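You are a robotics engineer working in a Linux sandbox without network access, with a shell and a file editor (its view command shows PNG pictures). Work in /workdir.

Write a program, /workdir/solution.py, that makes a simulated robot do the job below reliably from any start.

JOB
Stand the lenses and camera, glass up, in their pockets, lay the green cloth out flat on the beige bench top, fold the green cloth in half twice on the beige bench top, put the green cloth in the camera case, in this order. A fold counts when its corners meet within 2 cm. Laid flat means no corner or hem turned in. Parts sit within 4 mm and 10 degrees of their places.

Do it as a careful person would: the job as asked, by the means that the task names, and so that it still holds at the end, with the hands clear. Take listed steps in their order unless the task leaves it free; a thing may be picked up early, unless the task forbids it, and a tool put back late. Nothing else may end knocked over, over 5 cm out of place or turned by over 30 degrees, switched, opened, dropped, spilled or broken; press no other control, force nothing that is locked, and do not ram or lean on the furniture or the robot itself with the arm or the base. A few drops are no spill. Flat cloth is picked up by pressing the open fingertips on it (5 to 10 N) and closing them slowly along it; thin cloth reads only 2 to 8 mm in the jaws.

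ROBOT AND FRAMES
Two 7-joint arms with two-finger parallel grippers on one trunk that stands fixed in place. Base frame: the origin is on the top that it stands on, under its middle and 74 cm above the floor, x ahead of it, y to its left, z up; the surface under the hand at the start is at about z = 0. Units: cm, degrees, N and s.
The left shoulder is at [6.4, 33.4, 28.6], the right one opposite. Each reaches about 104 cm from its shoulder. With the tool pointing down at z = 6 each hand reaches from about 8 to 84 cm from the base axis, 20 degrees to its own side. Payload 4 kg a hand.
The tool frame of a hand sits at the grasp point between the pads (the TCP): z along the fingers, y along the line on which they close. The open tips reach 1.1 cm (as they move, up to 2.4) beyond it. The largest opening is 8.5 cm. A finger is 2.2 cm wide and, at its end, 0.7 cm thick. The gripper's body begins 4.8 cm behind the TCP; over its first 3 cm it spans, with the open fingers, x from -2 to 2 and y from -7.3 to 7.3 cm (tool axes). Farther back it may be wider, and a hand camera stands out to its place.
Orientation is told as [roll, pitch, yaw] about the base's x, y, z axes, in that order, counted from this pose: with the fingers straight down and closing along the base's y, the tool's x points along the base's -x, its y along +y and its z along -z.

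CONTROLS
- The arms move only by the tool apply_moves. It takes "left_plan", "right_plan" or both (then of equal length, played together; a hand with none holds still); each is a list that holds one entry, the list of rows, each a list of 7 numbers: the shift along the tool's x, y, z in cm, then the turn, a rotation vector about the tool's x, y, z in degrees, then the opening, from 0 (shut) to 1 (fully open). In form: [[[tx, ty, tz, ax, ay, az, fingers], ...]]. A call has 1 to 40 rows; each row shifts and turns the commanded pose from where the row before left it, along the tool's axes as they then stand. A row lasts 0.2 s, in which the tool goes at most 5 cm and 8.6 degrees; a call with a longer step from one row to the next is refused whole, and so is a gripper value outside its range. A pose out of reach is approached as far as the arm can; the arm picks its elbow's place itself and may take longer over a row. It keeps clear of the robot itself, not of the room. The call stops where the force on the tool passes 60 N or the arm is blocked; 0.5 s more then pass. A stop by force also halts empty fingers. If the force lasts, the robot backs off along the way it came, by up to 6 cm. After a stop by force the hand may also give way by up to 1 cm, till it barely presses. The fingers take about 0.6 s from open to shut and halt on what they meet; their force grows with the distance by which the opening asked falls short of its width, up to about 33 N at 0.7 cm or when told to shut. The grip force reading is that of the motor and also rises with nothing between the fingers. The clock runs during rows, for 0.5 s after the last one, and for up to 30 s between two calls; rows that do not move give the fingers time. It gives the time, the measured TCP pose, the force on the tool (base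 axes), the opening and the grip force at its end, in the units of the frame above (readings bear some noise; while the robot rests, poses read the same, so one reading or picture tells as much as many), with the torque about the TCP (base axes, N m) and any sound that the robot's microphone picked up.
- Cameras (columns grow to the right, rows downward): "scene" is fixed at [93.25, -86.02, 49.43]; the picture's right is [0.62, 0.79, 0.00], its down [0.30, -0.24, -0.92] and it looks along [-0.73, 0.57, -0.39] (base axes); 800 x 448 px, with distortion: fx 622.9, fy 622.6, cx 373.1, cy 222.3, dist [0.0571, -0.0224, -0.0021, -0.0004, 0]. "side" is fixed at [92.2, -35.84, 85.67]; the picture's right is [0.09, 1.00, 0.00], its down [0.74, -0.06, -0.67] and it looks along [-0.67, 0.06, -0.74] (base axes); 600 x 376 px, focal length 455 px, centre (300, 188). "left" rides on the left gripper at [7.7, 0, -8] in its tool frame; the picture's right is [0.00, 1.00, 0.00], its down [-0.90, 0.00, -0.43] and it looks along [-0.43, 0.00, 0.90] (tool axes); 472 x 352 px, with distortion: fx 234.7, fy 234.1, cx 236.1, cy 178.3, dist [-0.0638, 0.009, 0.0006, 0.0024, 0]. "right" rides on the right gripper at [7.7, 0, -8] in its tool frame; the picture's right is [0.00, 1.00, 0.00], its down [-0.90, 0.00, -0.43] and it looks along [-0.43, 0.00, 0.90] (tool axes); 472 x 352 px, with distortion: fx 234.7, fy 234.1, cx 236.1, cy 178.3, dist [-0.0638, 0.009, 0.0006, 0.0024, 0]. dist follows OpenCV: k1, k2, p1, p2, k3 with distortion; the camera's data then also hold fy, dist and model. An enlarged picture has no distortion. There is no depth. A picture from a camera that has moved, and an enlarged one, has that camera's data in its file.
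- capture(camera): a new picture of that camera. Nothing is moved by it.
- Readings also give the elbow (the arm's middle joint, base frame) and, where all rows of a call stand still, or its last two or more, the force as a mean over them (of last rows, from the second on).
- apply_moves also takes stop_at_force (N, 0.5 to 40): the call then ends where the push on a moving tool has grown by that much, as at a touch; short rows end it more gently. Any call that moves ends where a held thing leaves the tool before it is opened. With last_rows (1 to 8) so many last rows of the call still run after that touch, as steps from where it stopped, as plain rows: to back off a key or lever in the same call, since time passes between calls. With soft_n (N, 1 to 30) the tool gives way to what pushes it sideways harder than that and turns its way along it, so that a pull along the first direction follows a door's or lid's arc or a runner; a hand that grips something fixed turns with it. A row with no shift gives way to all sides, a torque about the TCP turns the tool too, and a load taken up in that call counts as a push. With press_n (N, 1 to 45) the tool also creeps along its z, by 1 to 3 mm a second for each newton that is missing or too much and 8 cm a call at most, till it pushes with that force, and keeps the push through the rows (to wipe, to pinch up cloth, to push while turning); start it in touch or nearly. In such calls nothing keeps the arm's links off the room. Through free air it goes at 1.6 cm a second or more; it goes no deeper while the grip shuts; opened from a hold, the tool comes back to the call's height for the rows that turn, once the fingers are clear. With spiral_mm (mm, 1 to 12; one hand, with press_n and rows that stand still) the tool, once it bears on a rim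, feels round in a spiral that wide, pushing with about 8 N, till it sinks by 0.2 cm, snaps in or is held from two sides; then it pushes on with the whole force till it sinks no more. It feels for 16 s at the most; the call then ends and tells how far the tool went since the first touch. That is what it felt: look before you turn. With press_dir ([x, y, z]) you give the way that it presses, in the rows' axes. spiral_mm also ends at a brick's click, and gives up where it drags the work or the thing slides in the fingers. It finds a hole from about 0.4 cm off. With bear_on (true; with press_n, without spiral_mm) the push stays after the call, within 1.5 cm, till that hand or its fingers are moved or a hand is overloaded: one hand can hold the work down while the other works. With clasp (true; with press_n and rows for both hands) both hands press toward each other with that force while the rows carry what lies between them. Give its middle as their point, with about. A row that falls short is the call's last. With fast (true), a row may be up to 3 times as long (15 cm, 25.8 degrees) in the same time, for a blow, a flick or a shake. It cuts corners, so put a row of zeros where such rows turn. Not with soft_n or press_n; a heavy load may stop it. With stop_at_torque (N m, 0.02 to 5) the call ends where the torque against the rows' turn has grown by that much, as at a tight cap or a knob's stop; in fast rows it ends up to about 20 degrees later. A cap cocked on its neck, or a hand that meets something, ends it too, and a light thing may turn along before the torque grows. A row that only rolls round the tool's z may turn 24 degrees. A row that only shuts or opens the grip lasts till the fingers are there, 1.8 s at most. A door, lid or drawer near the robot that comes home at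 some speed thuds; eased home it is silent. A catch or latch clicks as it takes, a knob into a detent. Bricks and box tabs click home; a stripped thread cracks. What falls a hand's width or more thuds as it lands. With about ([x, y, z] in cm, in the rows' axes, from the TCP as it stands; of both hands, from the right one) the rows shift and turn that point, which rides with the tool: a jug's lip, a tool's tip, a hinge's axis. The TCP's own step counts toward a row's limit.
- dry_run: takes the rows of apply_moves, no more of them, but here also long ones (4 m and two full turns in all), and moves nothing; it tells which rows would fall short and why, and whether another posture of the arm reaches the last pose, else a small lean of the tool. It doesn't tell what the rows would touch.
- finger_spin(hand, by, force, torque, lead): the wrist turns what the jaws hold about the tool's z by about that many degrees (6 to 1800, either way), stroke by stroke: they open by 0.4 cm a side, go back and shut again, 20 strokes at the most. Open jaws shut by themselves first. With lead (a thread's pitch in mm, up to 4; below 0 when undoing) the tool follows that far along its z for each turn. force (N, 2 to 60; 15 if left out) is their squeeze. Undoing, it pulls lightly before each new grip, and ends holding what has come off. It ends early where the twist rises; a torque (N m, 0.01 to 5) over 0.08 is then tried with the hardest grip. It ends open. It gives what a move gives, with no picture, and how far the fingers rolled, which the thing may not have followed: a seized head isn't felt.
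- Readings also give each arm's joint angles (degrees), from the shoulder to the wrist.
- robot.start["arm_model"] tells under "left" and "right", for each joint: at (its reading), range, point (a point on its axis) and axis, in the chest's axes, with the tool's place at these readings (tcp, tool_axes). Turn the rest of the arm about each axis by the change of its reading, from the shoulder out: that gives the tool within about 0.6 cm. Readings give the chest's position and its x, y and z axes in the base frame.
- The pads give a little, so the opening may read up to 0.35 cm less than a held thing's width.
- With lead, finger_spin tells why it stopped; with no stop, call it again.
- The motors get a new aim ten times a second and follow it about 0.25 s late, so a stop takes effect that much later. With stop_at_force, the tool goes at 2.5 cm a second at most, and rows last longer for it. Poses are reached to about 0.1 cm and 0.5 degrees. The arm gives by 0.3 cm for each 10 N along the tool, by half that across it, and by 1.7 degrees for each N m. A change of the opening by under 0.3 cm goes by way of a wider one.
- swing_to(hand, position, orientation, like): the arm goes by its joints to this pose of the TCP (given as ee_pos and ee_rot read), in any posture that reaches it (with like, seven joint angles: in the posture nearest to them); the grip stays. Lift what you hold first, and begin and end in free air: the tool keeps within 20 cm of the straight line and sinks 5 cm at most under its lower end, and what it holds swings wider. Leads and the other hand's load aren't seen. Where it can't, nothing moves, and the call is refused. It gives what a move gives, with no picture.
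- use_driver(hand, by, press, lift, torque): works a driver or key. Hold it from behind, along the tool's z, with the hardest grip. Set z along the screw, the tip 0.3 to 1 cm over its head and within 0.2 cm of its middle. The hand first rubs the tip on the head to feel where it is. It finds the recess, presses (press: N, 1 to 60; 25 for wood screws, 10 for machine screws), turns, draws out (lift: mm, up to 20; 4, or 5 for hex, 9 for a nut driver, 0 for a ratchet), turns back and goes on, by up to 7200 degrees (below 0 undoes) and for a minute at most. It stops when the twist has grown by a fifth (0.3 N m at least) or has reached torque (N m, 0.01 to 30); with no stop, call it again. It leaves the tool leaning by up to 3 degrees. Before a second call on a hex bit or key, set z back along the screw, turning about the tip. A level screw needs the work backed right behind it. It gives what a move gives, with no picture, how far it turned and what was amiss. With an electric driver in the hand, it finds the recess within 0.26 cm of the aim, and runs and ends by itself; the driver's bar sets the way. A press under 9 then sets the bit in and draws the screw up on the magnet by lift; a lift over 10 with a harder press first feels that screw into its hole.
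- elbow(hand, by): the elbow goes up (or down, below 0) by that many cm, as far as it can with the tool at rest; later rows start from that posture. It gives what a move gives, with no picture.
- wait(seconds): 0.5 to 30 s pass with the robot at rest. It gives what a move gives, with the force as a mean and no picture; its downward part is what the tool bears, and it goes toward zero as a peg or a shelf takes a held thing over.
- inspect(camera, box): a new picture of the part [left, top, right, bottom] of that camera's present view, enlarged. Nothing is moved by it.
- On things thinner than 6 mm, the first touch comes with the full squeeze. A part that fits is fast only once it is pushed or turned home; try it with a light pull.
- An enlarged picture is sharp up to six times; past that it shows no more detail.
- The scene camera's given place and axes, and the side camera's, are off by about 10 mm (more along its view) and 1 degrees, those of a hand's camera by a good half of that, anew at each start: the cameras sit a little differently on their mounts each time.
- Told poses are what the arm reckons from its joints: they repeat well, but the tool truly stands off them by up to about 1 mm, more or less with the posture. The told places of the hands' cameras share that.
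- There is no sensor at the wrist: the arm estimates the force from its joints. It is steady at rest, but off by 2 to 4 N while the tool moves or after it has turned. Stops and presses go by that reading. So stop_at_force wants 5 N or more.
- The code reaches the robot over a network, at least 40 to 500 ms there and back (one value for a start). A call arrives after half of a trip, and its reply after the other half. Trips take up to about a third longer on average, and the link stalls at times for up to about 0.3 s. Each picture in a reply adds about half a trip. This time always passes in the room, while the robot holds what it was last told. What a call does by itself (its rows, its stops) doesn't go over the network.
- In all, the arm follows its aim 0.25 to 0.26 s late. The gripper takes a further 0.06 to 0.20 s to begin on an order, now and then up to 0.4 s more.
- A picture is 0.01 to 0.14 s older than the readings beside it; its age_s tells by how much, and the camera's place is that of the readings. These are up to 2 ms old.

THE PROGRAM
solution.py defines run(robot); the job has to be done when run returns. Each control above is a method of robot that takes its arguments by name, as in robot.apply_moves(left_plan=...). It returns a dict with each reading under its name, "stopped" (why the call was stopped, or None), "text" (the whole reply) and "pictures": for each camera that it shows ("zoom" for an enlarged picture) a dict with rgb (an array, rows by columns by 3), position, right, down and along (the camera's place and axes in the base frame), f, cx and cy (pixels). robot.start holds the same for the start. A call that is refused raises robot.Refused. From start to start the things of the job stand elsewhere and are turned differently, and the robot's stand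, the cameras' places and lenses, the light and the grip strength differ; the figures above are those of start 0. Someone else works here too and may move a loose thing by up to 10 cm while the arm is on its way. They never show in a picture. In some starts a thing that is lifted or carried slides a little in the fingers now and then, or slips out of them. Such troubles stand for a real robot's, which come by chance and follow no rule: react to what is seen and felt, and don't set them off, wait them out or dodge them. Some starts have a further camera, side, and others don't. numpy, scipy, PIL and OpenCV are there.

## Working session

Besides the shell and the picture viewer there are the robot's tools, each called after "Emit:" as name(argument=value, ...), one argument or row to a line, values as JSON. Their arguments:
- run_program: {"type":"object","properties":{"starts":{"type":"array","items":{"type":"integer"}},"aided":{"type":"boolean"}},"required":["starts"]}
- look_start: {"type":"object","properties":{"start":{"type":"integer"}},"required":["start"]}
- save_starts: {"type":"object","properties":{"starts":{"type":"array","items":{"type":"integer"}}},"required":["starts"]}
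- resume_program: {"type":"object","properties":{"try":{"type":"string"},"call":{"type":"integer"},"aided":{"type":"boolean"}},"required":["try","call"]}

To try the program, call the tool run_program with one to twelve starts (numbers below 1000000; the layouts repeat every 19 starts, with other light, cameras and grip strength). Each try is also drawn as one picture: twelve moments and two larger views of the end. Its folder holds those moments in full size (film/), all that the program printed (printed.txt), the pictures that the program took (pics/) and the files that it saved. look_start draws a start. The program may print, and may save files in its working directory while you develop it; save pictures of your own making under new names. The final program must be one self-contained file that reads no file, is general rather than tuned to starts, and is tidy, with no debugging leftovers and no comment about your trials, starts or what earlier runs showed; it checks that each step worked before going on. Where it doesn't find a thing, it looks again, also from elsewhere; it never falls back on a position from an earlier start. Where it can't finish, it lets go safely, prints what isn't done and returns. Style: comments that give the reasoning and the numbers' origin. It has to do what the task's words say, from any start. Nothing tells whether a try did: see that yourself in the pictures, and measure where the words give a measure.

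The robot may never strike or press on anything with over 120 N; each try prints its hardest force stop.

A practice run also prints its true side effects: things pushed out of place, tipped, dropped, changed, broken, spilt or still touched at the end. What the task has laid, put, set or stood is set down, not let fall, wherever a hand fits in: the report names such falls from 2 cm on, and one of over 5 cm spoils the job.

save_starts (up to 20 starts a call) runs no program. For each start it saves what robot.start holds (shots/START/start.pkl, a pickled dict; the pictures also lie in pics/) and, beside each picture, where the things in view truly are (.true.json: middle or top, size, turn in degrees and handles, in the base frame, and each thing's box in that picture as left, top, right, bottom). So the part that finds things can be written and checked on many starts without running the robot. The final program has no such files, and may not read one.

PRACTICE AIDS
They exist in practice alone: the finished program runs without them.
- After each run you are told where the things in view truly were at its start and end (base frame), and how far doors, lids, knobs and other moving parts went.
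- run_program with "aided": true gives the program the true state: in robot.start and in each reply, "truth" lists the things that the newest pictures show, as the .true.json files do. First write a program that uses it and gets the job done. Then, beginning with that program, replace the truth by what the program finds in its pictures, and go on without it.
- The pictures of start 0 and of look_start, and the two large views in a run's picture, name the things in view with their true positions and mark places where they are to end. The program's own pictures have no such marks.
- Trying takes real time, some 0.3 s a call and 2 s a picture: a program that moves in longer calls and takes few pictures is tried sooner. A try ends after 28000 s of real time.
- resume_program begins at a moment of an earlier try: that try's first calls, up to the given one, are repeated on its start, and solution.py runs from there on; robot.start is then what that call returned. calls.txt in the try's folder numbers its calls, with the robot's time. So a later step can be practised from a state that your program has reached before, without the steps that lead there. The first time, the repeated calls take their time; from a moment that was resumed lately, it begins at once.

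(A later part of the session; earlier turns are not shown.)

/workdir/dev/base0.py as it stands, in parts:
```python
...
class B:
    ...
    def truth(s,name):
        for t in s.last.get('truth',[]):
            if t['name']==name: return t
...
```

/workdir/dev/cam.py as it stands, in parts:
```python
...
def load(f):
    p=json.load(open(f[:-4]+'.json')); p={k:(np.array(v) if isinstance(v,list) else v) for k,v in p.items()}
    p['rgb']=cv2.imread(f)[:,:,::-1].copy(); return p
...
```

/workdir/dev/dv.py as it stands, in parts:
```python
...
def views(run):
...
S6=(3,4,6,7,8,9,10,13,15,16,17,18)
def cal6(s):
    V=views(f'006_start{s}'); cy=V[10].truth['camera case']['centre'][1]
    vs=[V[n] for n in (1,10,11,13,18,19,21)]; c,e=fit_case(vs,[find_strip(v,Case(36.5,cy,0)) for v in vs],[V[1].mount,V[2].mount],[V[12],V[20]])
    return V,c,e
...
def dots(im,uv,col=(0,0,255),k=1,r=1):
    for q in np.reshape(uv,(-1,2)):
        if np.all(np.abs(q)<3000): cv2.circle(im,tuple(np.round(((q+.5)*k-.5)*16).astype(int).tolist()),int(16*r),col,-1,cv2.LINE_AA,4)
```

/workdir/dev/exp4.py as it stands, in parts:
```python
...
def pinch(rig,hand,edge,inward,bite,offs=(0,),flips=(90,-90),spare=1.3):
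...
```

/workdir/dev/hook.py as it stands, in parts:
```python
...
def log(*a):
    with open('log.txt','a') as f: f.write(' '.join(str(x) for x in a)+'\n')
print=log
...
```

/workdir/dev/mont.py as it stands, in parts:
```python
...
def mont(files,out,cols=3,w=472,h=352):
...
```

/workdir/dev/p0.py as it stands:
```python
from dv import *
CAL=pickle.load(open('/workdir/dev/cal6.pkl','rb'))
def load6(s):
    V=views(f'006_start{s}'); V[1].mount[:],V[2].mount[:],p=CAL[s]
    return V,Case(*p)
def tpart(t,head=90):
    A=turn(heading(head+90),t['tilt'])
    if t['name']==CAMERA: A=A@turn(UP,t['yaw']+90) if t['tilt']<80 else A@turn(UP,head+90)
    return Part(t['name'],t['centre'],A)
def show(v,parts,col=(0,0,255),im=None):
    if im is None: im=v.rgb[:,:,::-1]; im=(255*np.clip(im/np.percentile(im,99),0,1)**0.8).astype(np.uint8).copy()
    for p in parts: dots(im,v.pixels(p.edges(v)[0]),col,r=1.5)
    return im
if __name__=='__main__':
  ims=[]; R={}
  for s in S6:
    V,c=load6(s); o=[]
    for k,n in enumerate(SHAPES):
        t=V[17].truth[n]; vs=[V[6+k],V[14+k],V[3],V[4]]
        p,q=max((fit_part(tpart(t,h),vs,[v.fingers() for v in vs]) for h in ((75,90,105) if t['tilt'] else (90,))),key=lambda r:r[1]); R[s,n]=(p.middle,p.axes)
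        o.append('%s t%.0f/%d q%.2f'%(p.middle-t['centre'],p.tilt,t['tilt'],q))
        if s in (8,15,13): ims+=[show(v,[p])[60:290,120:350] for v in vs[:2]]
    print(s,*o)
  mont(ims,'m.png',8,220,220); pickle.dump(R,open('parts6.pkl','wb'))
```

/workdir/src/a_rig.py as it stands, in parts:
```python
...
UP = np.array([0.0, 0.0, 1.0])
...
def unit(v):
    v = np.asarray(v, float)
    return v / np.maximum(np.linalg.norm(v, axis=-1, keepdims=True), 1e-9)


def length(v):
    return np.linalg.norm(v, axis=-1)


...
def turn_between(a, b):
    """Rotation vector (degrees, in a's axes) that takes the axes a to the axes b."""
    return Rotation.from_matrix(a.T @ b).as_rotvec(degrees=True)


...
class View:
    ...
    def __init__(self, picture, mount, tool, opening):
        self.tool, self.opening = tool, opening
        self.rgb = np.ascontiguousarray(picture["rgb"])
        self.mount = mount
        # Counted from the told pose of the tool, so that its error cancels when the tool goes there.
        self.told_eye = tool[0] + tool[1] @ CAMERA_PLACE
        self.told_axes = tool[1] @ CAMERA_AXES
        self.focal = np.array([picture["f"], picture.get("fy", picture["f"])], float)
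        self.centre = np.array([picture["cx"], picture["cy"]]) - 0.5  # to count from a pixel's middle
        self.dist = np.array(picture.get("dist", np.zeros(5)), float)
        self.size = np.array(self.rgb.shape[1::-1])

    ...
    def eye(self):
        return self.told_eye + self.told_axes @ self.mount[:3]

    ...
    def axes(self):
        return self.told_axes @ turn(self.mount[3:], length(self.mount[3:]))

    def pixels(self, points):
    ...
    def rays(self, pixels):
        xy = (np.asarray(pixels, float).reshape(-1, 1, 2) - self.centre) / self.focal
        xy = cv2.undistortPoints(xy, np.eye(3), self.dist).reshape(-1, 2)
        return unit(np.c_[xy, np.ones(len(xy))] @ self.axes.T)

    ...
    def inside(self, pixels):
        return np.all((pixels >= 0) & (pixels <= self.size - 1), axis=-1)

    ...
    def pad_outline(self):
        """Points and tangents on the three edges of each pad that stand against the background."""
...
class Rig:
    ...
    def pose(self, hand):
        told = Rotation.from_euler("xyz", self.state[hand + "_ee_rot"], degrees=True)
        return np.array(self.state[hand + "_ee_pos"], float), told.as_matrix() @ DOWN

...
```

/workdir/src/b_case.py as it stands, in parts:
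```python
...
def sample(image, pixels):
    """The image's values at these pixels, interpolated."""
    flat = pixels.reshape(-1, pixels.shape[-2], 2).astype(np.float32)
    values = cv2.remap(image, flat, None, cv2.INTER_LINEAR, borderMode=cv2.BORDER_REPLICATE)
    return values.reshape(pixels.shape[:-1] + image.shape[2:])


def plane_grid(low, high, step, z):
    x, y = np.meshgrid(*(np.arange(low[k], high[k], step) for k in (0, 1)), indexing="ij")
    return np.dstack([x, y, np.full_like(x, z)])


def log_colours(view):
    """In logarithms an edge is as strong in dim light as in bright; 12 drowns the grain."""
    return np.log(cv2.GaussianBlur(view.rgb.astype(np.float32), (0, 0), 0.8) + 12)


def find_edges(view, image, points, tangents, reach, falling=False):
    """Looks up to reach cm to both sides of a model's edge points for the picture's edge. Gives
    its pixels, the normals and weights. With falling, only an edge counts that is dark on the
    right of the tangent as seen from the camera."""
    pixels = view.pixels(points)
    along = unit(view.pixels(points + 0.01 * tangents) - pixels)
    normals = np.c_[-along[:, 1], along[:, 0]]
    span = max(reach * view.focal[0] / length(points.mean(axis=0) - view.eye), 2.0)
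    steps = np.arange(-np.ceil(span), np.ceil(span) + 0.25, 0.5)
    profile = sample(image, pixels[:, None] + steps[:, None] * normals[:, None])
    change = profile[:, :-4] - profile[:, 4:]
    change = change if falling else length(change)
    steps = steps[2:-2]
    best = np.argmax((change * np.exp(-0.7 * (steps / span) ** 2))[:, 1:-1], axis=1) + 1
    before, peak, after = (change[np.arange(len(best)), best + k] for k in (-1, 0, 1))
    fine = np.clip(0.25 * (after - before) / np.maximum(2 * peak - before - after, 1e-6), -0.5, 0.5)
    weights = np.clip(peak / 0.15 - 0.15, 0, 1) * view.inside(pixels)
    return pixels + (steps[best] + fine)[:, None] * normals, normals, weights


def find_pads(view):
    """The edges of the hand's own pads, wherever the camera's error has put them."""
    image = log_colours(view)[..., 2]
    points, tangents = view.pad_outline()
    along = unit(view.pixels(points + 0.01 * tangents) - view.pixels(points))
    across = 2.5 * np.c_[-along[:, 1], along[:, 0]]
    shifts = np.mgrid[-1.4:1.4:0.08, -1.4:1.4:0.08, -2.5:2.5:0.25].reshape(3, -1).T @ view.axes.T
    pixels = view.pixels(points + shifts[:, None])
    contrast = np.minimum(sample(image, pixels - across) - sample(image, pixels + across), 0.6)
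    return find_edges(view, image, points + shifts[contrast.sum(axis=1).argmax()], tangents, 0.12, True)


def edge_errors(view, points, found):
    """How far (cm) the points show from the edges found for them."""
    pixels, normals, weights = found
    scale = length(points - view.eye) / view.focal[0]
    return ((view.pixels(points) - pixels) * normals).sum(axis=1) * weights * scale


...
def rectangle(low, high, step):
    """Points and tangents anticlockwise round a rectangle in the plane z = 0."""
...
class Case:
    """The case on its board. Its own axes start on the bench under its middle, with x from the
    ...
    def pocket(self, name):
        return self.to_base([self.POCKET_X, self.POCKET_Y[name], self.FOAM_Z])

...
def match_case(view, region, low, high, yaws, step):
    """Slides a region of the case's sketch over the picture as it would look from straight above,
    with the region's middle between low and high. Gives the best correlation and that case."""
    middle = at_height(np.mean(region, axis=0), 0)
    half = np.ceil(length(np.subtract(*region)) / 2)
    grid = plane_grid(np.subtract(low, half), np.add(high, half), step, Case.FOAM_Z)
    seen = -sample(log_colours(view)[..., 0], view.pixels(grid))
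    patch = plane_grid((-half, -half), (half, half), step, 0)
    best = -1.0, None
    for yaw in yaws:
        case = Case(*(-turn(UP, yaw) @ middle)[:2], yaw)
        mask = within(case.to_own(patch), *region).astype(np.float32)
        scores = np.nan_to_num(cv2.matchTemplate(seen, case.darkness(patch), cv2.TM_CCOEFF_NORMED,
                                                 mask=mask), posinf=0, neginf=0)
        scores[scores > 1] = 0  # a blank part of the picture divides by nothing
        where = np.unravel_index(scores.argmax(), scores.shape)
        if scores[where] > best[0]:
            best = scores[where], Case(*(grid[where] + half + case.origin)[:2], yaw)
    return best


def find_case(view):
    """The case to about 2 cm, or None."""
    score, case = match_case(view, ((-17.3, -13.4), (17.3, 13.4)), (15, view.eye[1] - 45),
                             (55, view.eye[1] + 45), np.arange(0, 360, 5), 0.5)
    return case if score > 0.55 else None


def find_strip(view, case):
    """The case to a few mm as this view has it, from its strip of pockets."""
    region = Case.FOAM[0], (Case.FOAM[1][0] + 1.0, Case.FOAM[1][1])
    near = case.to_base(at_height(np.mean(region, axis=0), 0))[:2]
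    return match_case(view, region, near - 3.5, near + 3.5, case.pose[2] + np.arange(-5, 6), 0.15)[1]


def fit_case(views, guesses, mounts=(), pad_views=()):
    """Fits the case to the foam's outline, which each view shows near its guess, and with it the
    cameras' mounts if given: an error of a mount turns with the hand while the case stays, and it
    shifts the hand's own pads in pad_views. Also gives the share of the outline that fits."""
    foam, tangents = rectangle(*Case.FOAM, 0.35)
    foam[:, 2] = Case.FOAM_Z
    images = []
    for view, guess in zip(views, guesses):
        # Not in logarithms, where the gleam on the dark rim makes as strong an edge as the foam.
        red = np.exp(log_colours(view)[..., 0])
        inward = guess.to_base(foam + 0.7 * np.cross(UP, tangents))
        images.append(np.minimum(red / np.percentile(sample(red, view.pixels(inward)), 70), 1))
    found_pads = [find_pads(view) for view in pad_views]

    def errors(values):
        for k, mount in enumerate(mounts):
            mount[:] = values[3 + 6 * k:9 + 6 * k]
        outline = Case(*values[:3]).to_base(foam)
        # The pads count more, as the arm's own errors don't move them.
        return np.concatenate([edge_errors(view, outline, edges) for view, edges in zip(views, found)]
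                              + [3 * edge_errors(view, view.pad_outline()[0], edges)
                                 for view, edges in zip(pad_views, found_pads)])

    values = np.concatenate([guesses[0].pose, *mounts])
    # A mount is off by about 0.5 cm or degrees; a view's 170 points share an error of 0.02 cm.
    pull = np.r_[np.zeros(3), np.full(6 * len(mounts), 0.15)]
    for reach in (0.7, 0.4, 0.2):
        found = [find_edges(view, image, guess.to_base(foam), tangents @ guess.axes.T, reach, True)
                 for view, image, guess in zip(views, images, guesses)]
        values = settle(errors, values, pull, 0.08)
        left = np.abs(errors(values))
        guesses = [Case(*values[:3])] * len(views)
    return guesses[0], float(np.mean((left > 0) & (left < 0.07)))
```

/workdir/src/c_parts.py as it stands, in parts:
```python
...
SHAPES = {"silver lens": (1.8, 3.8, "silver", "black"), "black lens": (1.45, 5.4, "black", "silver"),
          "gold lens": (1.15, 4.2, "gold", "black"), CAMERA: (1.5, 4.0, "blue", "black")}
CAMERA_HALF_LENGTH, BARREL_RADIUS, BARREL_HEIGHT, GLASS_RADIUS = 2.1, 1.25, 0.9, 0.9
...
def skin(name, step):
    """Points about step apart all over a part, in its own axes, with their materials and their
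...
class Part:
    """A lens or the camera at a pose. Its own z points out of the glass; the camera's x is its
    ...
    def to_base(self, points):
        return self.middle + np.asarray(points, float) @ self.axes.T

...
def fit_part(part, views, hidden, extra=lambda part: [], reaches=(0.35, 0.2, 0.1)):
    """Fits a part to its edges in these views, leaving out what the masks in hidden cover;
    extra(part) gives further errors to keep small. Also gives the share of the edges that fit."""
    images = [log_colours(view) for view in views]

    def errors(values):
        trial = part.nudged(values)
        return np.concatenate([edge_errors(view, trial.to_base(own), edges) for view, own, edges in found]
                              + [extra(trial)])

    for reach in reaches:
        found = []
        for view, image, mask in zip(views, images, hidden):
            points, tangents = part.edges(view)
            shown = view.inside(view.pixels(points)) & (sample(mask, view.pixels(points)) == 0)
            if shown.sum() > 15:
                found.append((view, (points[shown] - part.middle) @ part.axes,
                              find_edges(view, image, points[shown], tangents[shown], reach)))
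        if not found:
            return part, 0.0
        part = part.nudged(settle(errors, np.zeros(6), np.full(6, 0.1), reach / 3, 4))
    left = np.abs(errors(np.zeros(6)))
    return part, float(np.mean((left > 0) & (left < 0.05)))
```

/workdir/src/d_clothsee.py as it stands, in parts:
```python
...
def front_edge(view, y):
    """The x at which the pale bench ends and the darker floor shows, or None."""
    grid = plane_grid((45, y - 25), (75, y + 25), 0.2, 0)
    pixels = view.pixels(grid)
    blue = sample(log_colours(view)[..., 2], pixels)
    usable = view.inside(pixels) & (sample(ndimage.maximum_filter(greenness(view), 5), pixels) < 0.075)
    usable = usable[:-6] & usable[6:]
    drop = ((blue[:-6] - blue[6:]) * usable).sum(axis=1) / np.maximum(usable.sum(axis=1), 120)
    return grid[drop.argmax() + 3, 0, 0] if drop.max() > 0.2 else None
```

View /workdir/dev/m.png

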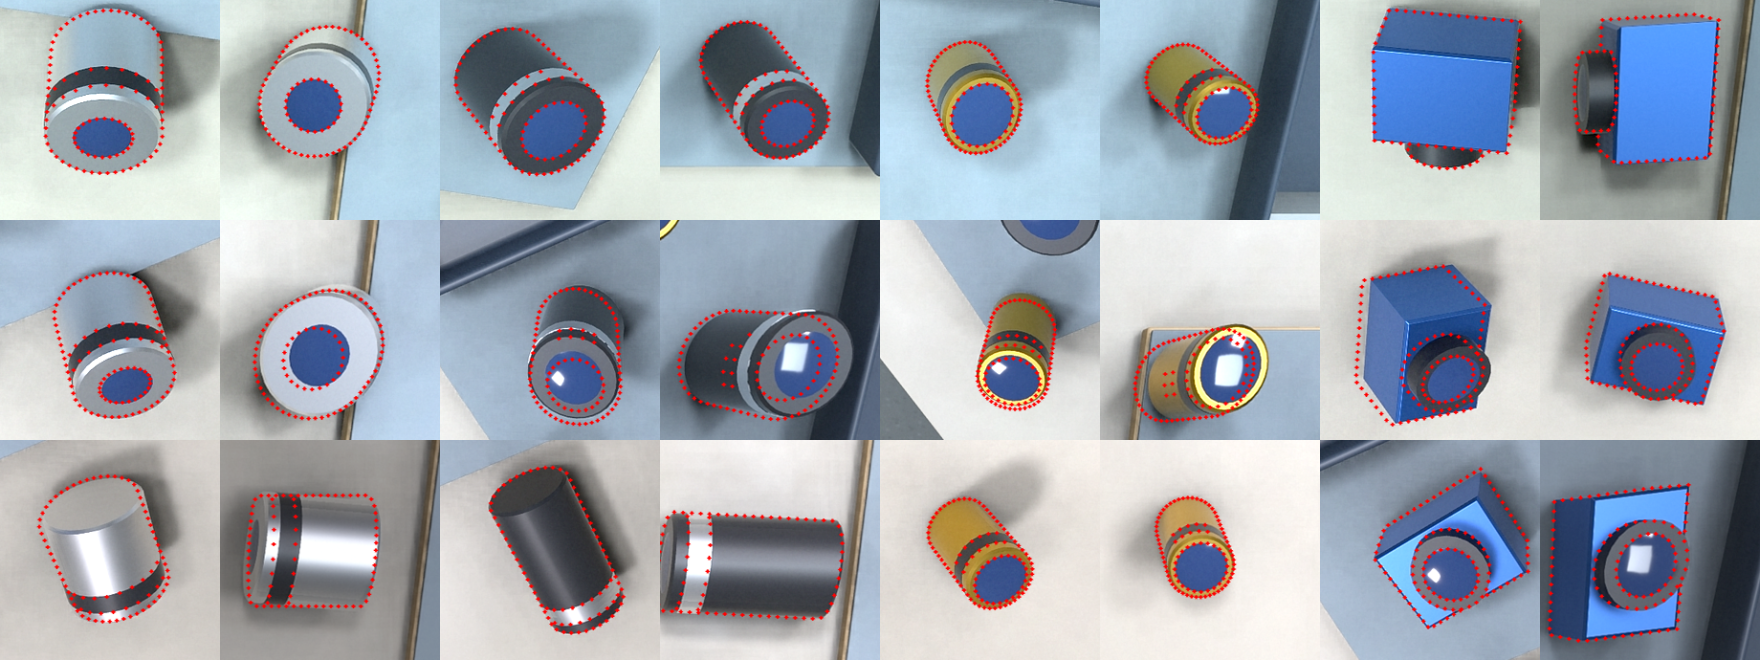

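```bash
cd /workdir/dev && python3 - <<'E'
from p0 import *
for s in (13,8):
  V,c=load6(s)
  for n in (1,3,4,5,6,7,9,10,11,12,13,14,17,18,19,21)[:16 if s==13 else 5]:
    v=V[n]; pic=v.d['pic']; print(n,v.tool[0],pic['position']-v.told_eye,turn_between(v.told_axes,np.array([pic[k] for k in('right','down','along')]).T),pic['age_s'],v.size,v.focal,v.centre)
E
sed -n 1,14p ../runs/006_start13/log.txt | cut -c1-200
```

```text
1 [42.02 24.97 39.99] [ 0.03 -0.07  0.02] [-0.03  0.06 -0.08] 0.043 [472 352] [234.7 234.1] [235.6 177.8]
3 [46.24 15.09 28.5 ] [ 0.02 -0.11 -0.  ] [-0.04  0.01 -0.05] 0.036 [472 351] [259. 259.] [275.7 217.1]
4 [37.6  19.28 28.35] [ 0.02 -0.1  -0.  ] [-0.09  0.04  0.02] 0.02 [472 351] [321.9 321.9] [263.1 264.6]
5 [42.21  6.61 28.37] [ 0.07 -0.05 -0.01] [-0.02  0.17 -0.14] 0.017 [472 351] [332.2 332.2] [263.  272.4]
6 [42.21  6.61 28.37] [ 0.07 -0.05 -0.  ] [-0.02  0.16 -0.18] 0.022 [472 351] [1048.7 1048.7] [327.6 364.8]
7 [42.21  6.61 28.37] [ 0.07 -0.05 -0.  ] [-0.02  0.16 -0.17] 0.016 [472 351] [892.7 892.7] [518.8 477.4]
9 [42.21  6.61 28.37] [ 0.07 -0.05 -0.  ] [-0.02  0.16 -0.17] 0.046 [472 351] [1199.9 1199.9] [-173.9  330.9]
10 [29.78 -5.6  17.9 ] [ 0.04 -0.08  0.02] [-0.06 -0.03 -0.03] 0.02 [472 351] [346.5 346.5] [243.3 278.9]
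11 [22.54 -3.73 27.88] [ 0.05 -0.1  -0.02] [0.02 0.08 0.08] 0.016 [472 351] [405.9 405.9] [227.8 292.4]
12 [22.54 -3.73 27.88] [ 0.05 -0.1  -0.03] [0.   0.08 0.09] 0.041 [472 352] [234.7 234.1] [235.6 177.8]
13 [ 19.31 -10.42  17.82] [ 0.06 -0.08  0.  ] [-0.1  -0.02  0.05] 0.041 [472 351] [399.7 399.7] [230.8 284.4]
14 [40.17 24.83 37.89] [ 0.03 -0.07  0.03] [-0.    0.04 -0.07] 0.025 [472 351] [1348.3 1348.3] [-153.8  676. ]
17 [40.17 24.83 37.89] [ 0.03 -0.07  0.02] [-0.01  0.04 -0.08] 0.029 [472 351] [1385.4 1385.4] [174.  239.1]
18 [19.7  -6.25 17.83] [-0.   -0.05 -0.03] [-0.18 -0.1  -0.18] 0.02 [472 351] [374.1 374.1] [238.2 283.5]
19 [25.93 -8.   28.53] [-0.05  0.02 -0.06] [-0.03  0.01 -0.06] 0.038 [472 351] [428.6 428.6] [251.2 313.4]
21 [ 28.9  -13.39  17.91] [-0.    0.02 -0.11] [-0.05  0.01  0.  ] 0.02 [472 351] [300.1 300.1] [227.5 246. ]
1 [41.98 25.03 39.97] [ 0.03 -0.09  0.  ] [-0.11 -0.01 -0.06] 0.045 [472 352] [234.7 234.1] [235.6 177.8]
3 [46.1  42.   28.49] [-0.04 -0.17  0.03] [-0.05 -0.02 -0.03] 0.027 [472 351] [283.8 283.8] [203.1 233.2]
4 [41.48 49.06 28.58] [ 0.03 -0.13  0.  ] [-0.   -0.11  0.13] 0.048 [472 351] [358.9 358.9] [208.6 290.9]
5 [39.05 36.96 28.58] [ 0.06 -0.12  0.02] [-0.12  0.12 -0.08] 0.043 [472 351] [347.7 347.7] [221.8 282. ]
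6 [39.05 36.96 28.58] [ 0.08 -0.11  0.02] [-0.12  0.15 -0.11] 0.018 [472 351] [1170.6 1170.6] [ 64.3 411.8]
   #1 8s/14 swing l [42.01 24.99 39.99] F[ 2. -3.  3.] w8.53 g0 el[11. 32. 70.] 
   #2 18s/29 swing r [ 39.95 -45.02  39.99] F[-3.  2. -0.] w8.53 g0 el[ 10. -35.  70.] 
   view 1 left #3
   view 2 right #4
   #5 21s/39 apply l [46.24 15.09 28.5 ] F[ 2. -0.  4.] w8.53 g0 el[25. 29. 66.] 
   view 3 left #6
   #7 26s/48 apply l [37.6  19.28 28.35] F[ 2. -1.  3.] w8.53 g0 el[ 7. 33. 71.] 
   view 4 left #8
   #9 32s/60 apply l [42.21  6.61 28.37] F[ 3. -2.  4.] w8.53 g0 el[26. 24. 65.] 
   view 5 left #10
   view 6 left #11
   view 7 left #12
   view 8 left #13
   view 9 left #14
```

```bash
cd /workdir/dev && python3 - <<'E'
from p0 import *
V,c=load6(13); ims=[]
P,T=rectangle(*Case.FOAM,0.35); P[:,2]=3.3
for ns,m,pv in (((1,10,11,13),V[1].mount,[]),((10,11,13),V[1].mount,[V[12]]),((18,19,21),V[2].mount,[V[20]])):
    m[:]=0; vs=[V[n] for n in ns]; g=[find_strip(v,Case(36.5,-9,0)) for v in vs]; print([x.pose for x in g])
    c,e=fit_case(vs,g,[m],pv); print(c.pose,e,m)
    if pv:
      for v in vs+pv:
        im=v.rgb[:,:,::-1].copy(); dots(im,v.pixels(c.to_base(P))); dots(im,v.pixels(v.pad_outline()[0])); ims.append(im)
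mont(ims,'m.png',4,440,327)
E
```

```text
[array([36.  , -9.65,  0.  ]), array([37.05, -8.45,  0.  ]), array([36.  , -8.75,  0.  ]), array([36.  , -9.65,  0.  ])]
[36.58 -9.2   0.02] 0.8353658536585366 [-0.33 -0.83 -0.34 -0.28  0.01 -0.08]
[array([37.05, -8.45,  0.  ]), array([36.  , -8.75,  0.  ]), array([36.  , -9.65,  0.  ])]
[36.57 -9.32 -0.48] 0.8894927536231884 [-0.24 -0.69 -0.35 -0.02 -0.2   0.39]
[array([ 36.9 , -10.14,  -1.  ]), array([37.05, -8.79, -1.  ]), array([36.45, -8.34, -1.  ])]
[36.4  -8.92 -0.33] 0.8605072463768116 [-0.3   0.39  0.95  0.06  0.04 -0.21]
```

View /workdir/dev/m.png

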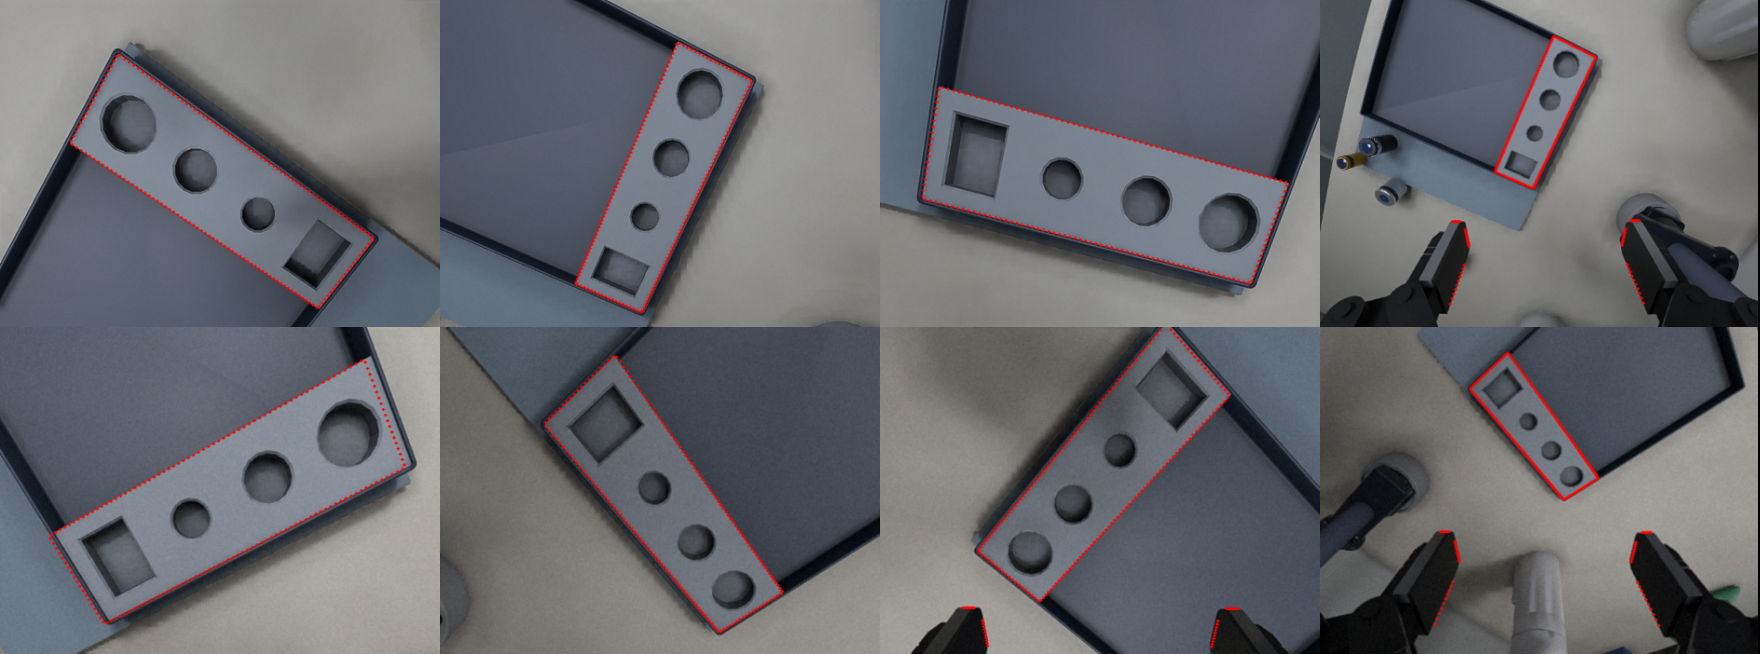

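```bash
cd /workdir/dev && python3 - <<'E'
from p0 import *
def shift(a,b):
    # warp a into b's frame, find shift in degrees
    u,w=np.meshgrid(np.arange(b.size[0]),np.arange(b.size[1])); r=b.rays(np.c_[u.ravel(),w.ravel()]); px=a.pixels(b.eye+30*r).reshape(*u.shape,2)
    A=sample(log_colours(a)[...,1],px); B=cv2.GaussianBlur(log_colours(b)[...,1],(0,0),max(0.3,b.focal[0]/a.focal[0]*.8))
    m=a.inside(px).astype(np.uint8)
    try: cc,W=cv2.findTransformECC(B,A,np.eye(2,3,dtype=np.float32),cv2.MOTION_TRANSLATION,(3,100,1e-5),m,1)
    except Exception: return None
    return np.degrees(W[:,2]/b.focal[0])
for s in (13,8,3,10):
    V,c=load6(s); print(s,*[f'{a}>{b}{shift(V[a],V[b])}' for a,b in ((5,6),(5,7),(5,8),(5,9),(12,11),(20,19))])
E
sed -n 1,22p ../runs/006_start13/calls.txt | tr '\n' ';'
```

```text
13 5>6[0.01 0.04] 5>7[-0.01  0.04] 5>8[0.   0.06] 5>9[-0.01  0.03] 12>11[ 0.01 -0.01] 20>19[ 0.01 -0.01]
8 5>6[0.02 0.01] 5>7[0.01 0.  ] 5>8[0.02 0.01] 5>9[0.03 0.01] 12>11[0.   0.02] 20>19[-0.05 -0.02]
3 5>6[-0.01  0.  ] 5>7[ 0.02 -0.  ] 5>8[ 0.01 -0.  ] 5>9[0.05 0.01] 12>11[-0.02  0.01] 20>19[-0.04 -0.01]
10 5>6[0.03 0.03] 5>7[0.02 0.05] 5>8[0.04 0.06] 5>9[0.01 0.02] 12>11[-0.01 -0.02] 20>19[-0.   -0.02]
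1 8.5 s swing_to;2 17.6 s swing_to;3 18.0 s capture;4 18.7 s capture;5 21.4 s apply_moves;6 22.0 s inspect;7 26.1 s apply_moves;8 26.6 s inspect;9 32.4 s apply_moves;10 32.9 s inspect;11 33.6 s inspect;12 34.4 s inspect;13 35.1 s inspect;14 35.8 s inspect;15 38.1 s apply_moves;16 40.1 s elbow;17 40.6 s inspect;18 44.0 s apply_moves;19 44.4 s inspect;20 45.1 s capture;21 48.4 s apply_moves;22 48.9 s inspect;
```

```bash
cd /workdir/dev && cat > c7.py <<'E'
from p0 import *
from scipy.optimize import least_squares
P,T=rectangle(*Case.FOAM,0.35); P[:,2]=3.3
for s in (13,3,10,8):
  V,c=load6(s); cy=V[10].truth['camera case']['centre'][1]; c0=Case(36.5,cy,0)
  for ns,pv in (((1,3,10,11,13),12),((2,18,19,21),20)):
    if cy>0: ns=[n for n in ns if n!=2]
    m=V[ns[0]].mount; F=[]
    for n in ns:
        v=V[n]; k,e=fit_case([v],[find_strip(v,c0)]); red=np.exp(log_colours(v)[...,0]); red=np.minimum(red/np.percentile(sample(red,v.pixels(k.to_base(P+0.7*np.cross(UP,T)))),70),1)
        F.append(find_edges(v,red,k.to_base(P),T@k.axes.T,0.3,True))
    fp=find_pads(V[pv])
    def res(x):
        m[:]=x[:6]; return np.concatenate([edge_errors(V[n],c0.to_base(P)+x[6:9],f) for n,f in zip(ns,F)]+[3*edge_errors(V[pv],V[pv].pad_outline()[0],fp),0.05*x])
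    r=least_squares(res,np.zeros(9),loss='soft_l1',f_scale=0.2); res(r.x)
    print(s,r.x,'%.3f'%np.median(abs(r.fun))); print('    ',*['%d%s'%(n,np.r_[(k.pocket('gold lens')-c0.pocket('gold lens'))[:2],k.pose[2]]) for n in ns for k,e in [fit_case([V[n]],[c0])]])
E
python3 c7.py
```

```text
13 [-0.31 -0.74 -0.48 -0.2  -0.01 -0.01  0.07 -0.22  0.11] 0.018
     1[ 0.01 -0.33 -0.26] 3[-0.02 -0.3  -0.37] 10[ 0.09 -0.24 -0.08] 11[ 0.07 -0.23 -0.  ] 13[ 0.06 -0.19 -0.05]
13 [-0.38  0.36  0.94 -0.19  0.3  -0.65 -0.12  0.04  0.16] 0.051
     2[-0.22  0.26  0.33] 18[-0.13 -0.22  0.01] 19[-0.19  0.04  0.24] 21[-0.09  0.17  0.18]
3 [ 0.77 -0.15 -1.11 -0.37 -0.03  0.31  0.14  0.01  0.06] 0.029
     1[0.08 0.06 0.2 ] 3[ 0.02 -0.07  0.24] 10[ 0.12 -0.01  0.06] 11[0.11 0.03 0.17] 13[0.14 0.02 0.17]
3 [-0.37 -0.29 -0.69 -0.42 -0.13 -0.46  0.02  0.03  0.02] 0.014
     18[ 0.03  0.05 -0.01] 19[ 0.02 -0.01 -0.06] 21[ 0.01  0.05 -0.08]
10 [-0.15 -0.23  1.55 -0.01 -0.3  -0.08  0.02  0.02  0.2 ] 0.029
     1[-0.08 -0.11  0.  ] 3[-0.25 -0.16 -0.13] 10[ 0.04 -0.08 -0.22] 11[ 0.01 -0.01 -0.14] 13[ 0.04  0.09 -0.15]
10 [-0.42 -0.76  0.03  0.1   0.05 -0.3  -0.02 -0.09  0.05] 0.024
     2[-0.06  0.02 -0.03] 18[-0.01 -0.14 -0.  ] 19[-0.02 -0.13 -0.08] 21[-0.02 -0.05 -0.03]
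8 [-0.4   0.35 -0.48 -0.5  -0.01 -0.11  0.07 -0.02  0.01] 0.025
     1[ 0.09  0.02 -0.05] 3[ 0.03 -0.03  0.1 ] 10[ 0.08 -0.03  0.04] 11[ 0.03 -0.02  0.11] 13[ 0.07 -0.01  0.11]
8 [-0.15 -0.1   0.65 -0.42 -0.11  0.18  0.05 -0.    0.05] 0.013
     18[ 0.07  0.01 -0.03] 19[ 0.05 -0.03 -0.04] 21[0.04 0.03 0.01]
```

```bash
cd /workdir
python3 - <<'E'
s=open('src/b_case.py').read()
s=s.replace('''def log_colours(view):
    """In logarithms an edge is as strong in dim light as in bright; 12 drowns the grain."""
    return np.log(cv2.GaussianBlur(view.rgb.astype(np.float32), (0, 0), 0.8) + 12)


def find_edges(view, image, points, tangents, reach, falling=False):''','''def find_edges(view, points, tangents, reach, falling=False):''')
s=s.replace('''    profile = sample(image, pixels[:, None] + steps[:, None] * normals[:, None])
    change = profile[:, :-4] - profile[:, 4:]
    change = change if falling else length(change)''','''    profile = sample(view.smooth, pixels[:, None] + steps[:, None] * normals[:, None])
    change = (profile[:, :-4] - profile[:, 4:]) / profile.max(axis=1, keepdims=True)
    change = change[..., 0] if falling else length(change)''')
s=s.replace('''    image = log_colours(view)[..., 2]
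    points, tangents = view.pad''','''    image = np.log(view.smooth[..., 2])
    points, tangents = view.pad''').replace('find_edges(view, image, points + shifts','find_edges(view, points + shifts')
s=s.replace('''-sample(log_colours(view)[..., 0], view.pixels(grid))''','''-np.log(sample(view.smooth, view.pixels(grid))[..., 0])''')
a=s.index('    images = []\n'); b=s.index('    found_pads = [find_pads')
s=s[:a]+s[b:]
s=s.replace('''find_edges(view, image, guess.to_base(foam), tangents @ guess.axes.T, reach, True)
                 for view, image, guess in zip(views, images, guesses)]''','''find_edges(view, guess.to_base(foam), tangents @ guess.axes.T, reach, True)
                 for view, guess in zip(views, guesses)]''')
open('src/b_case.py','w').write(s)
s=open('src/a_rig.py').read()
s=s.replace('''        self.mount = mount
''','''        # For ratios of brightness; the 12 drowns the grain in the dark.
        self.smooth = cv2.GaussianBlur(self.rgb.astype(np.float32), (0, 0), 0.7) + 12
        self.mount = mount
''')
open('src/a_rig.py','w').write(s)
s=open('src/c_parts.py').read()
s=s.replace('''    images = [log_colours(view) for view in views]

''','').replace('for view, image, mask in zip(views, images, hidden)','for view, mask in zip(views, hidden)').replace('find_edges(view, image, ','find_edges(view, ')
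open('src/c_parts.py','w').write(s)
s=open('src/d_clothsee.py').read()
s=s.replace('sample(log_colours(view)[..., 2], pixels)','np.log(sample(view.smooth, pixels)[..., 2])')
open('src/d_clothsee.py','w').write(s)
s=open('dev/dv.py').read()
s=s.replace("vs=[V[n] for n in (1,10,11,13,18,19,21)]; c,e=fit_case(vs,[find_strip(v,Case(36.5,cy,0)) for v in vs],[V[1].mount,V[2].mount],[V[12],V[20]])","""for ns,pv in (((18,19,21),20),((10,11,13),12)):
        vs=[V[n] for n in ns]; c,e=fit_case(vs,[find_strip(v,Case(36.5,cy,0)) for v in vs],[V[pv].mount],[V[pv]])""")
open('dev/dv.py','w').write(s)
E
cd dev; cat > c4.py <<'E'
from dv import *
for s in range(12):
    V=views(f'008_start{s}'); cy=V[3].truth['camera case']['centre'][1]; V[1].mount[:]=0; V[2].mount[:]=0; c0=find_case(V[1]); o=[]
    for ns,pv in (((3,5,6),7),((8,10,11),12)):
        vs=[V[n] for n in ns]; c,e=fit_case(vs,[find_strip(v,c0) for v in vs],[V[pv].mount],[V[pv]])
        o+=[np.r_[(c.pocket('gold lens')-[24.9,cy+2.8,3.3])[:2],c.pose[2],e],V[pv].mount]
    print(s,*o)
M={}
for s in S6:
    V,c,e=cal6(s); M[s]=(V[1].mount,V[2].mount,c.pose)
pickle.dump(M,open('cal6.pkl','wb'))
E
python3 c4.py; python3 p0.py; cat > p1.py <<'E'
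from p0 import *
R=pickle.load(open('parts6.pkl','rb')); D={}
def feats(v,white):
    L=np.log(v.smooth/white); return np.dstack([L[...,1],L[...,2]-L[...,0],L[...,1]-(L[...,0]+L[...,2])/2])
for s in S6:
    V,c=load6(s)
    for n in (3,4,5):
        v=V[n]; rgb=v.smooth; tot=rgb.sum(2); pale=(np.ptp(rgb,axis=2)<0.09*tot)&(tot>np.percentile(tot,60)); w=np.median(rgb[pale],0); F=feats(v,w)
        if n==3: print(s,w,end=' ')
        for nm in SHAPES:
            p=Part(nm,*R[s,nm]); P,N,M=skin(nm,0.6); P=p.to_base(P); vis=(unit(N@p.axes.T)*unit(v.eye-P)).sum(1)>np.random.rand(len(P))*0.7+0.3
            f=sample(F,v.pixels(P))
            for m in set(M): D.setdefault(m+('band' if m==SHAPES[nm][3] else ''),[]).append(f[vis&(M==m)])
        rim=rectangle((-15.2,-11.3),(15.2,11.3),1)[0]+[0,0,2.4]
        for k,P in (('bay',plane_grid((-5,-8),(12,8),3,1.3)),('board',plane_grid((-15,15),(15,20),2,0.9)),('rim',rim),('floor',plane_grid((23,10),(27,35),2,0)),('foam',plane_grid((-14,-10),(-9,10),1.5,3.3))):
            px=v.pixels(c.to_base(P.reshape(-1,3))); D.setdefault(k,[]).append(sample(F,px)[v.inside(px)])
print()
for k in D:
    A=np.vstack(D[k]); print(k.ljust(11),len(A),*np.percentile(A,[3,20,50,80,97],axis=0).T)
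E
python3 p1.py
```

```text
0 [ 0.02 -0.01  0.18  1.  ] [ 0.14  0.05  0.69 -0.38 -0.16 -0.41] [ 0.12  0.   -0.27  0.99] [ 0.12 -0.59 -0.12 -0.47 -0.19  0.2 ]
1 [0.07 0.   0.02 1.  ] [ 0.03 -0.29 -1.03  0.28 -0.64  0.13] [ 0.11  0.05 -0.28  0.98] [ 0.27 -1.   -0.89  0.05 -0.5   0.38]
2 [ 0.05  0.04 -0.02  0.98] [-0.4   0.24  0.53 -0.67 -0.92  0.55] [ 0.04 -0.01 -0.39  0.98] [-0.39  0.25  0.31 -0.78 -0.88  0.32]
3 [ 0.11 -0.   -0.02  0.94] [ 0.79 -0.12 -1.07 -0.24 -0.07  0.46] [ 0.03 -0.01 -0.18  0.99] [-0.3  -0.29 -0.66 -0.38 -0.24 -0.35]
4 [0.05 0.03 0.03 0.99] [-0.09 -0.61 -0.37 -0.07  0.26 -0.4 ] [ 0.05  0.01 -0.1   0.99] [ 0.25  0.26 -0.15 -0.34 -0.28 -0.23]
5 [ 0.03 -0.02 -0.06  1.  ] [ 0.3  -0.03 -0.06 -0.18  0.25  0.18] [ 0.03 -0.    0.06  1.  ] [ 0.07  0.29 -1.5   0.1   0.15  0.42]
6 [ 0.01 -0.03  0.03  1.  ] [ 0.57  0.07  0.07 -0.52  0.01 -0.15] [ 0.04 -0.01  0.08  1.  ] [ 0.11  0.13 -0.49  0.1   0.77  0.05]
7 [-0.    0.01  0.08  0.98] [ 0.73  0.35  0.22 -0.13 -0.12 -0.62] [ 0.01  0.02 -0.14  0.97] [-0.21 -0.43 -0.22 -0.34 -0.19  0.03]
8 [ 0.04 -0.02  0.09  0.98] [-0.4   0.37 -0.42 -0.42 -0.04 -0.16] [ 0.04  0.02 -0.33  0.99] [-0.01 -0.1   0.72 -0.38 -0.44  0.42]
9 [ 0.05  0.01 -0.01  0.98] [ 0.02 -0.02  0.26 -0.4   0.51 -0.53] [ 0.07 -0.01 -0.44  0.99] [-0.28  0.17  0.97  0.19 -0.49  0.55]
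10 [0.03 0.01 0.12 0.99] [-0.2  -0.37  1.74 -0.13 -0.16 -0.35] [-0.03 -0.06 -0.08  0.99] [-0.38 -0.8   0.03  0.13 -0.1  -0.29]
11 [ 0.08 -0.06  0.08  0.99] [-0.19  0.29 -0.49 -0.66  0.05  0.62] [0.03 0.   0.25 0.99] [-0.12 -0.3  -0.07  0.6  -0.37  0.24]
3 [0.   0.08 0.16] t0/0 q0.73 [0.07 0.   0.09] t0/0 q0.85 [ 0.07 -0.02  0.07] t0/0 q0.68 [0.06 0.07 0.08] t19/19 q0.74
4 [ 0.07  0.02 -0.08] t22/22 q0.70 [-0.01 -0.06  0.03] t0/0 q0.69 [-0.02 -0.04  0.05] t91/90 q0.80 [-0.08  0.01  0.05] t1/0 q0.65
6 [0.02 0.05 0.03] t1/0 q0.67 [-0.05  0.12  0.13] t91/90 q0.58 [-0.05 -0.17  0.18] t90/90 q0.67 [0.11 0.1  0.04] t3/0 q0.45
7 [-0.    0.03  0.01] t1/0 q0.67 [ 0.04 -0.12  0.23] t0/0 q0.74 [-0.01 -0.01  0.08] t0/0 q0.70 [-0.   -0.05  0.17] t0/0 q0.66
8 [ 0.04  0.05 -0.12] t20/20 q0.74 [-0.03 -0.01 -0.04] t0/0 q0.81 [-0.01 -0.03 -0.09] t0/0 q0.71 [ 0.06  0.1  -0.13] t89/90 q0.70
9 [-0.05  0.09 -0.04] t1/0 q0.56 [ 0.   -0.01  0.07] t92/90 q0.72 [-0.06 -0.02  0.08] t0/0 q0.51 [-0.07  0.15  0.15] t8/14 q0.49
10 [ 0.   -0.04 -0.  ] t20/19 q0.79 [ 0.01 -0.05  0.07] t0/0 q0.83 [ 0.07 -0.05 -0.02] t1/0 q0.70 [0.   0.03 0.1 ] t12/12 q0.75
13 [ 0.06 -0.28 -0.14] t20/20 q0.57 [ 0.09 -0.23 -0.16] t3/0 q0.49 [ 0.14 -0.14 -0.05] t1/0 q0.45 [ 0.15 -0.08 -0.09] t1/0 q0.49
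15 [-0.06  0.01  0.07] t90/90 q0.65 [0.01 0.02 0.13] t90/90 q0.68 [-0.   -0.01  0.1 ] t0/0 q0.70 [-0.01 -0.07  0.07] t1/0 q0.55
16 [ 0.   -0.19  0.1 ] t0/0 q0.61 [ 0.01 -0.21  0.07] t1/0 q0.67 [ 0.06 -0.08  0.2 ] t1/0 q0.69 [ 0.02 -0.15  0.22] t1/0 q0.66
17 [ 0.16 -0.08 -0.13] t0/0 q0.63 [ 0.09 -0.09 -0.1 ] t0/0 q0.61 [ 0.2   0.02 -0.23] t1/0 q0.48 [ 0.09  0.06 -0.1 ] t1/0 q0.65
18 [-0.04  0.01  0.01] t1/0 q0.55 [-0.01 -0.03  0.14] t91/90 q0.61 [-0.07  0.05  0.08] t1/0 q0.52 [-0.06  0.14  0.16] t1/0 q0.58
3 [144.87 145.   136.14] 4 [125.12 125.12 124.57] 6 [132.41 131.59 131.04] 7 [176.55 170.76 155.5 ] 8 [127.14 133.61 130.79] 9 [161.7  158.2  151.36] 10 [147.76 147.89 137.13] 13 [121.14 121.11 119.69] 15 [141.48 138.45 136.99] 16 [137.29 130.32 120.69] 17 [135.91 130.6  119.87] 18 [177.26 167.87 156.23] 
blackband   422 [-1.66 -1.34 -1.08 -0.68 -0.3 ] [-0.14  0.15  0.27  0.44  1.05] [-0.09 -0.07 -0.04 -0.01  0.06]
glass       932 [-1.17 -1.07 -0.99 -0.83  0.17] [0.16 0.52 0.77 0.87 0.91] [-0.13 -0.11 -0.1  -0.08 -0.02]
silver      956 [-0.51 -0.33  0.09  0.46  0.66] [-0.01  0.07  0.11  0.15  0.22] [-0.03 -0.02 -0.01  0.    0.03]
black       715 [-1.55 -1.35 -1.13 -0.81 -0.54] [-0.01  0.1   0.15  0.22  0.3 ] [-0.05 -0.03 -0.02 -0.    0.02]
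silverband  69 [-0.61 -0.42 -0.32  0.21  0.53] [-0.02  0.03  0.09  0.18  0.23] [-0.02 -0.01 -0.    0.    0.02]
gold        462 [-0.91 -0.7  -0.51 -0.12  0.22] [-1.17 -0.91 -0.57 -0.3   0.08] [-0.03  0.07  0.16  0.27  0.38]
blue        864 [-1.39 -1.1  -0.87 -0.53 -0.03] [0.24 0.66 0.99 1.14 1.21] [-0.1  -0.06 -0.04 -0.02  0.02]
bay         773 [-0.82 -0.77 -0.72 -0.66 -0.32] [0.22 0.36 0.38 0.4  0.41] [-0.04 -0.03 -0.03 -0.02 -0.  ]
board       1620 [-1.04 -0.27 -0.14 -0.08 -0.03] [0.17 0.22 0.25 0.26 0.38] [-0.03 -0.    0.    0.02  0.03]
rim         2002 [-1.87 -1.53 -1.31 -0.51  0.04] [0.13 0.17 0.33 0.39 0.45] [-0.05 -0.03 -0.02 -0.    0.01]
floor       584 [-0.77 -0.62 -0.5  -0.38 -0.25] [0.02 0.08 0.13 0.15 0.18] [-0.01  0.    0.01  0.03  0.05]
foam        979 [-1.16 -0.56 -0.12  0.    0.08] [0.12 0.14 0.15 0.16 0.18] [-0.02 -0.02 -0.01 -0.01 -0.  ]
```

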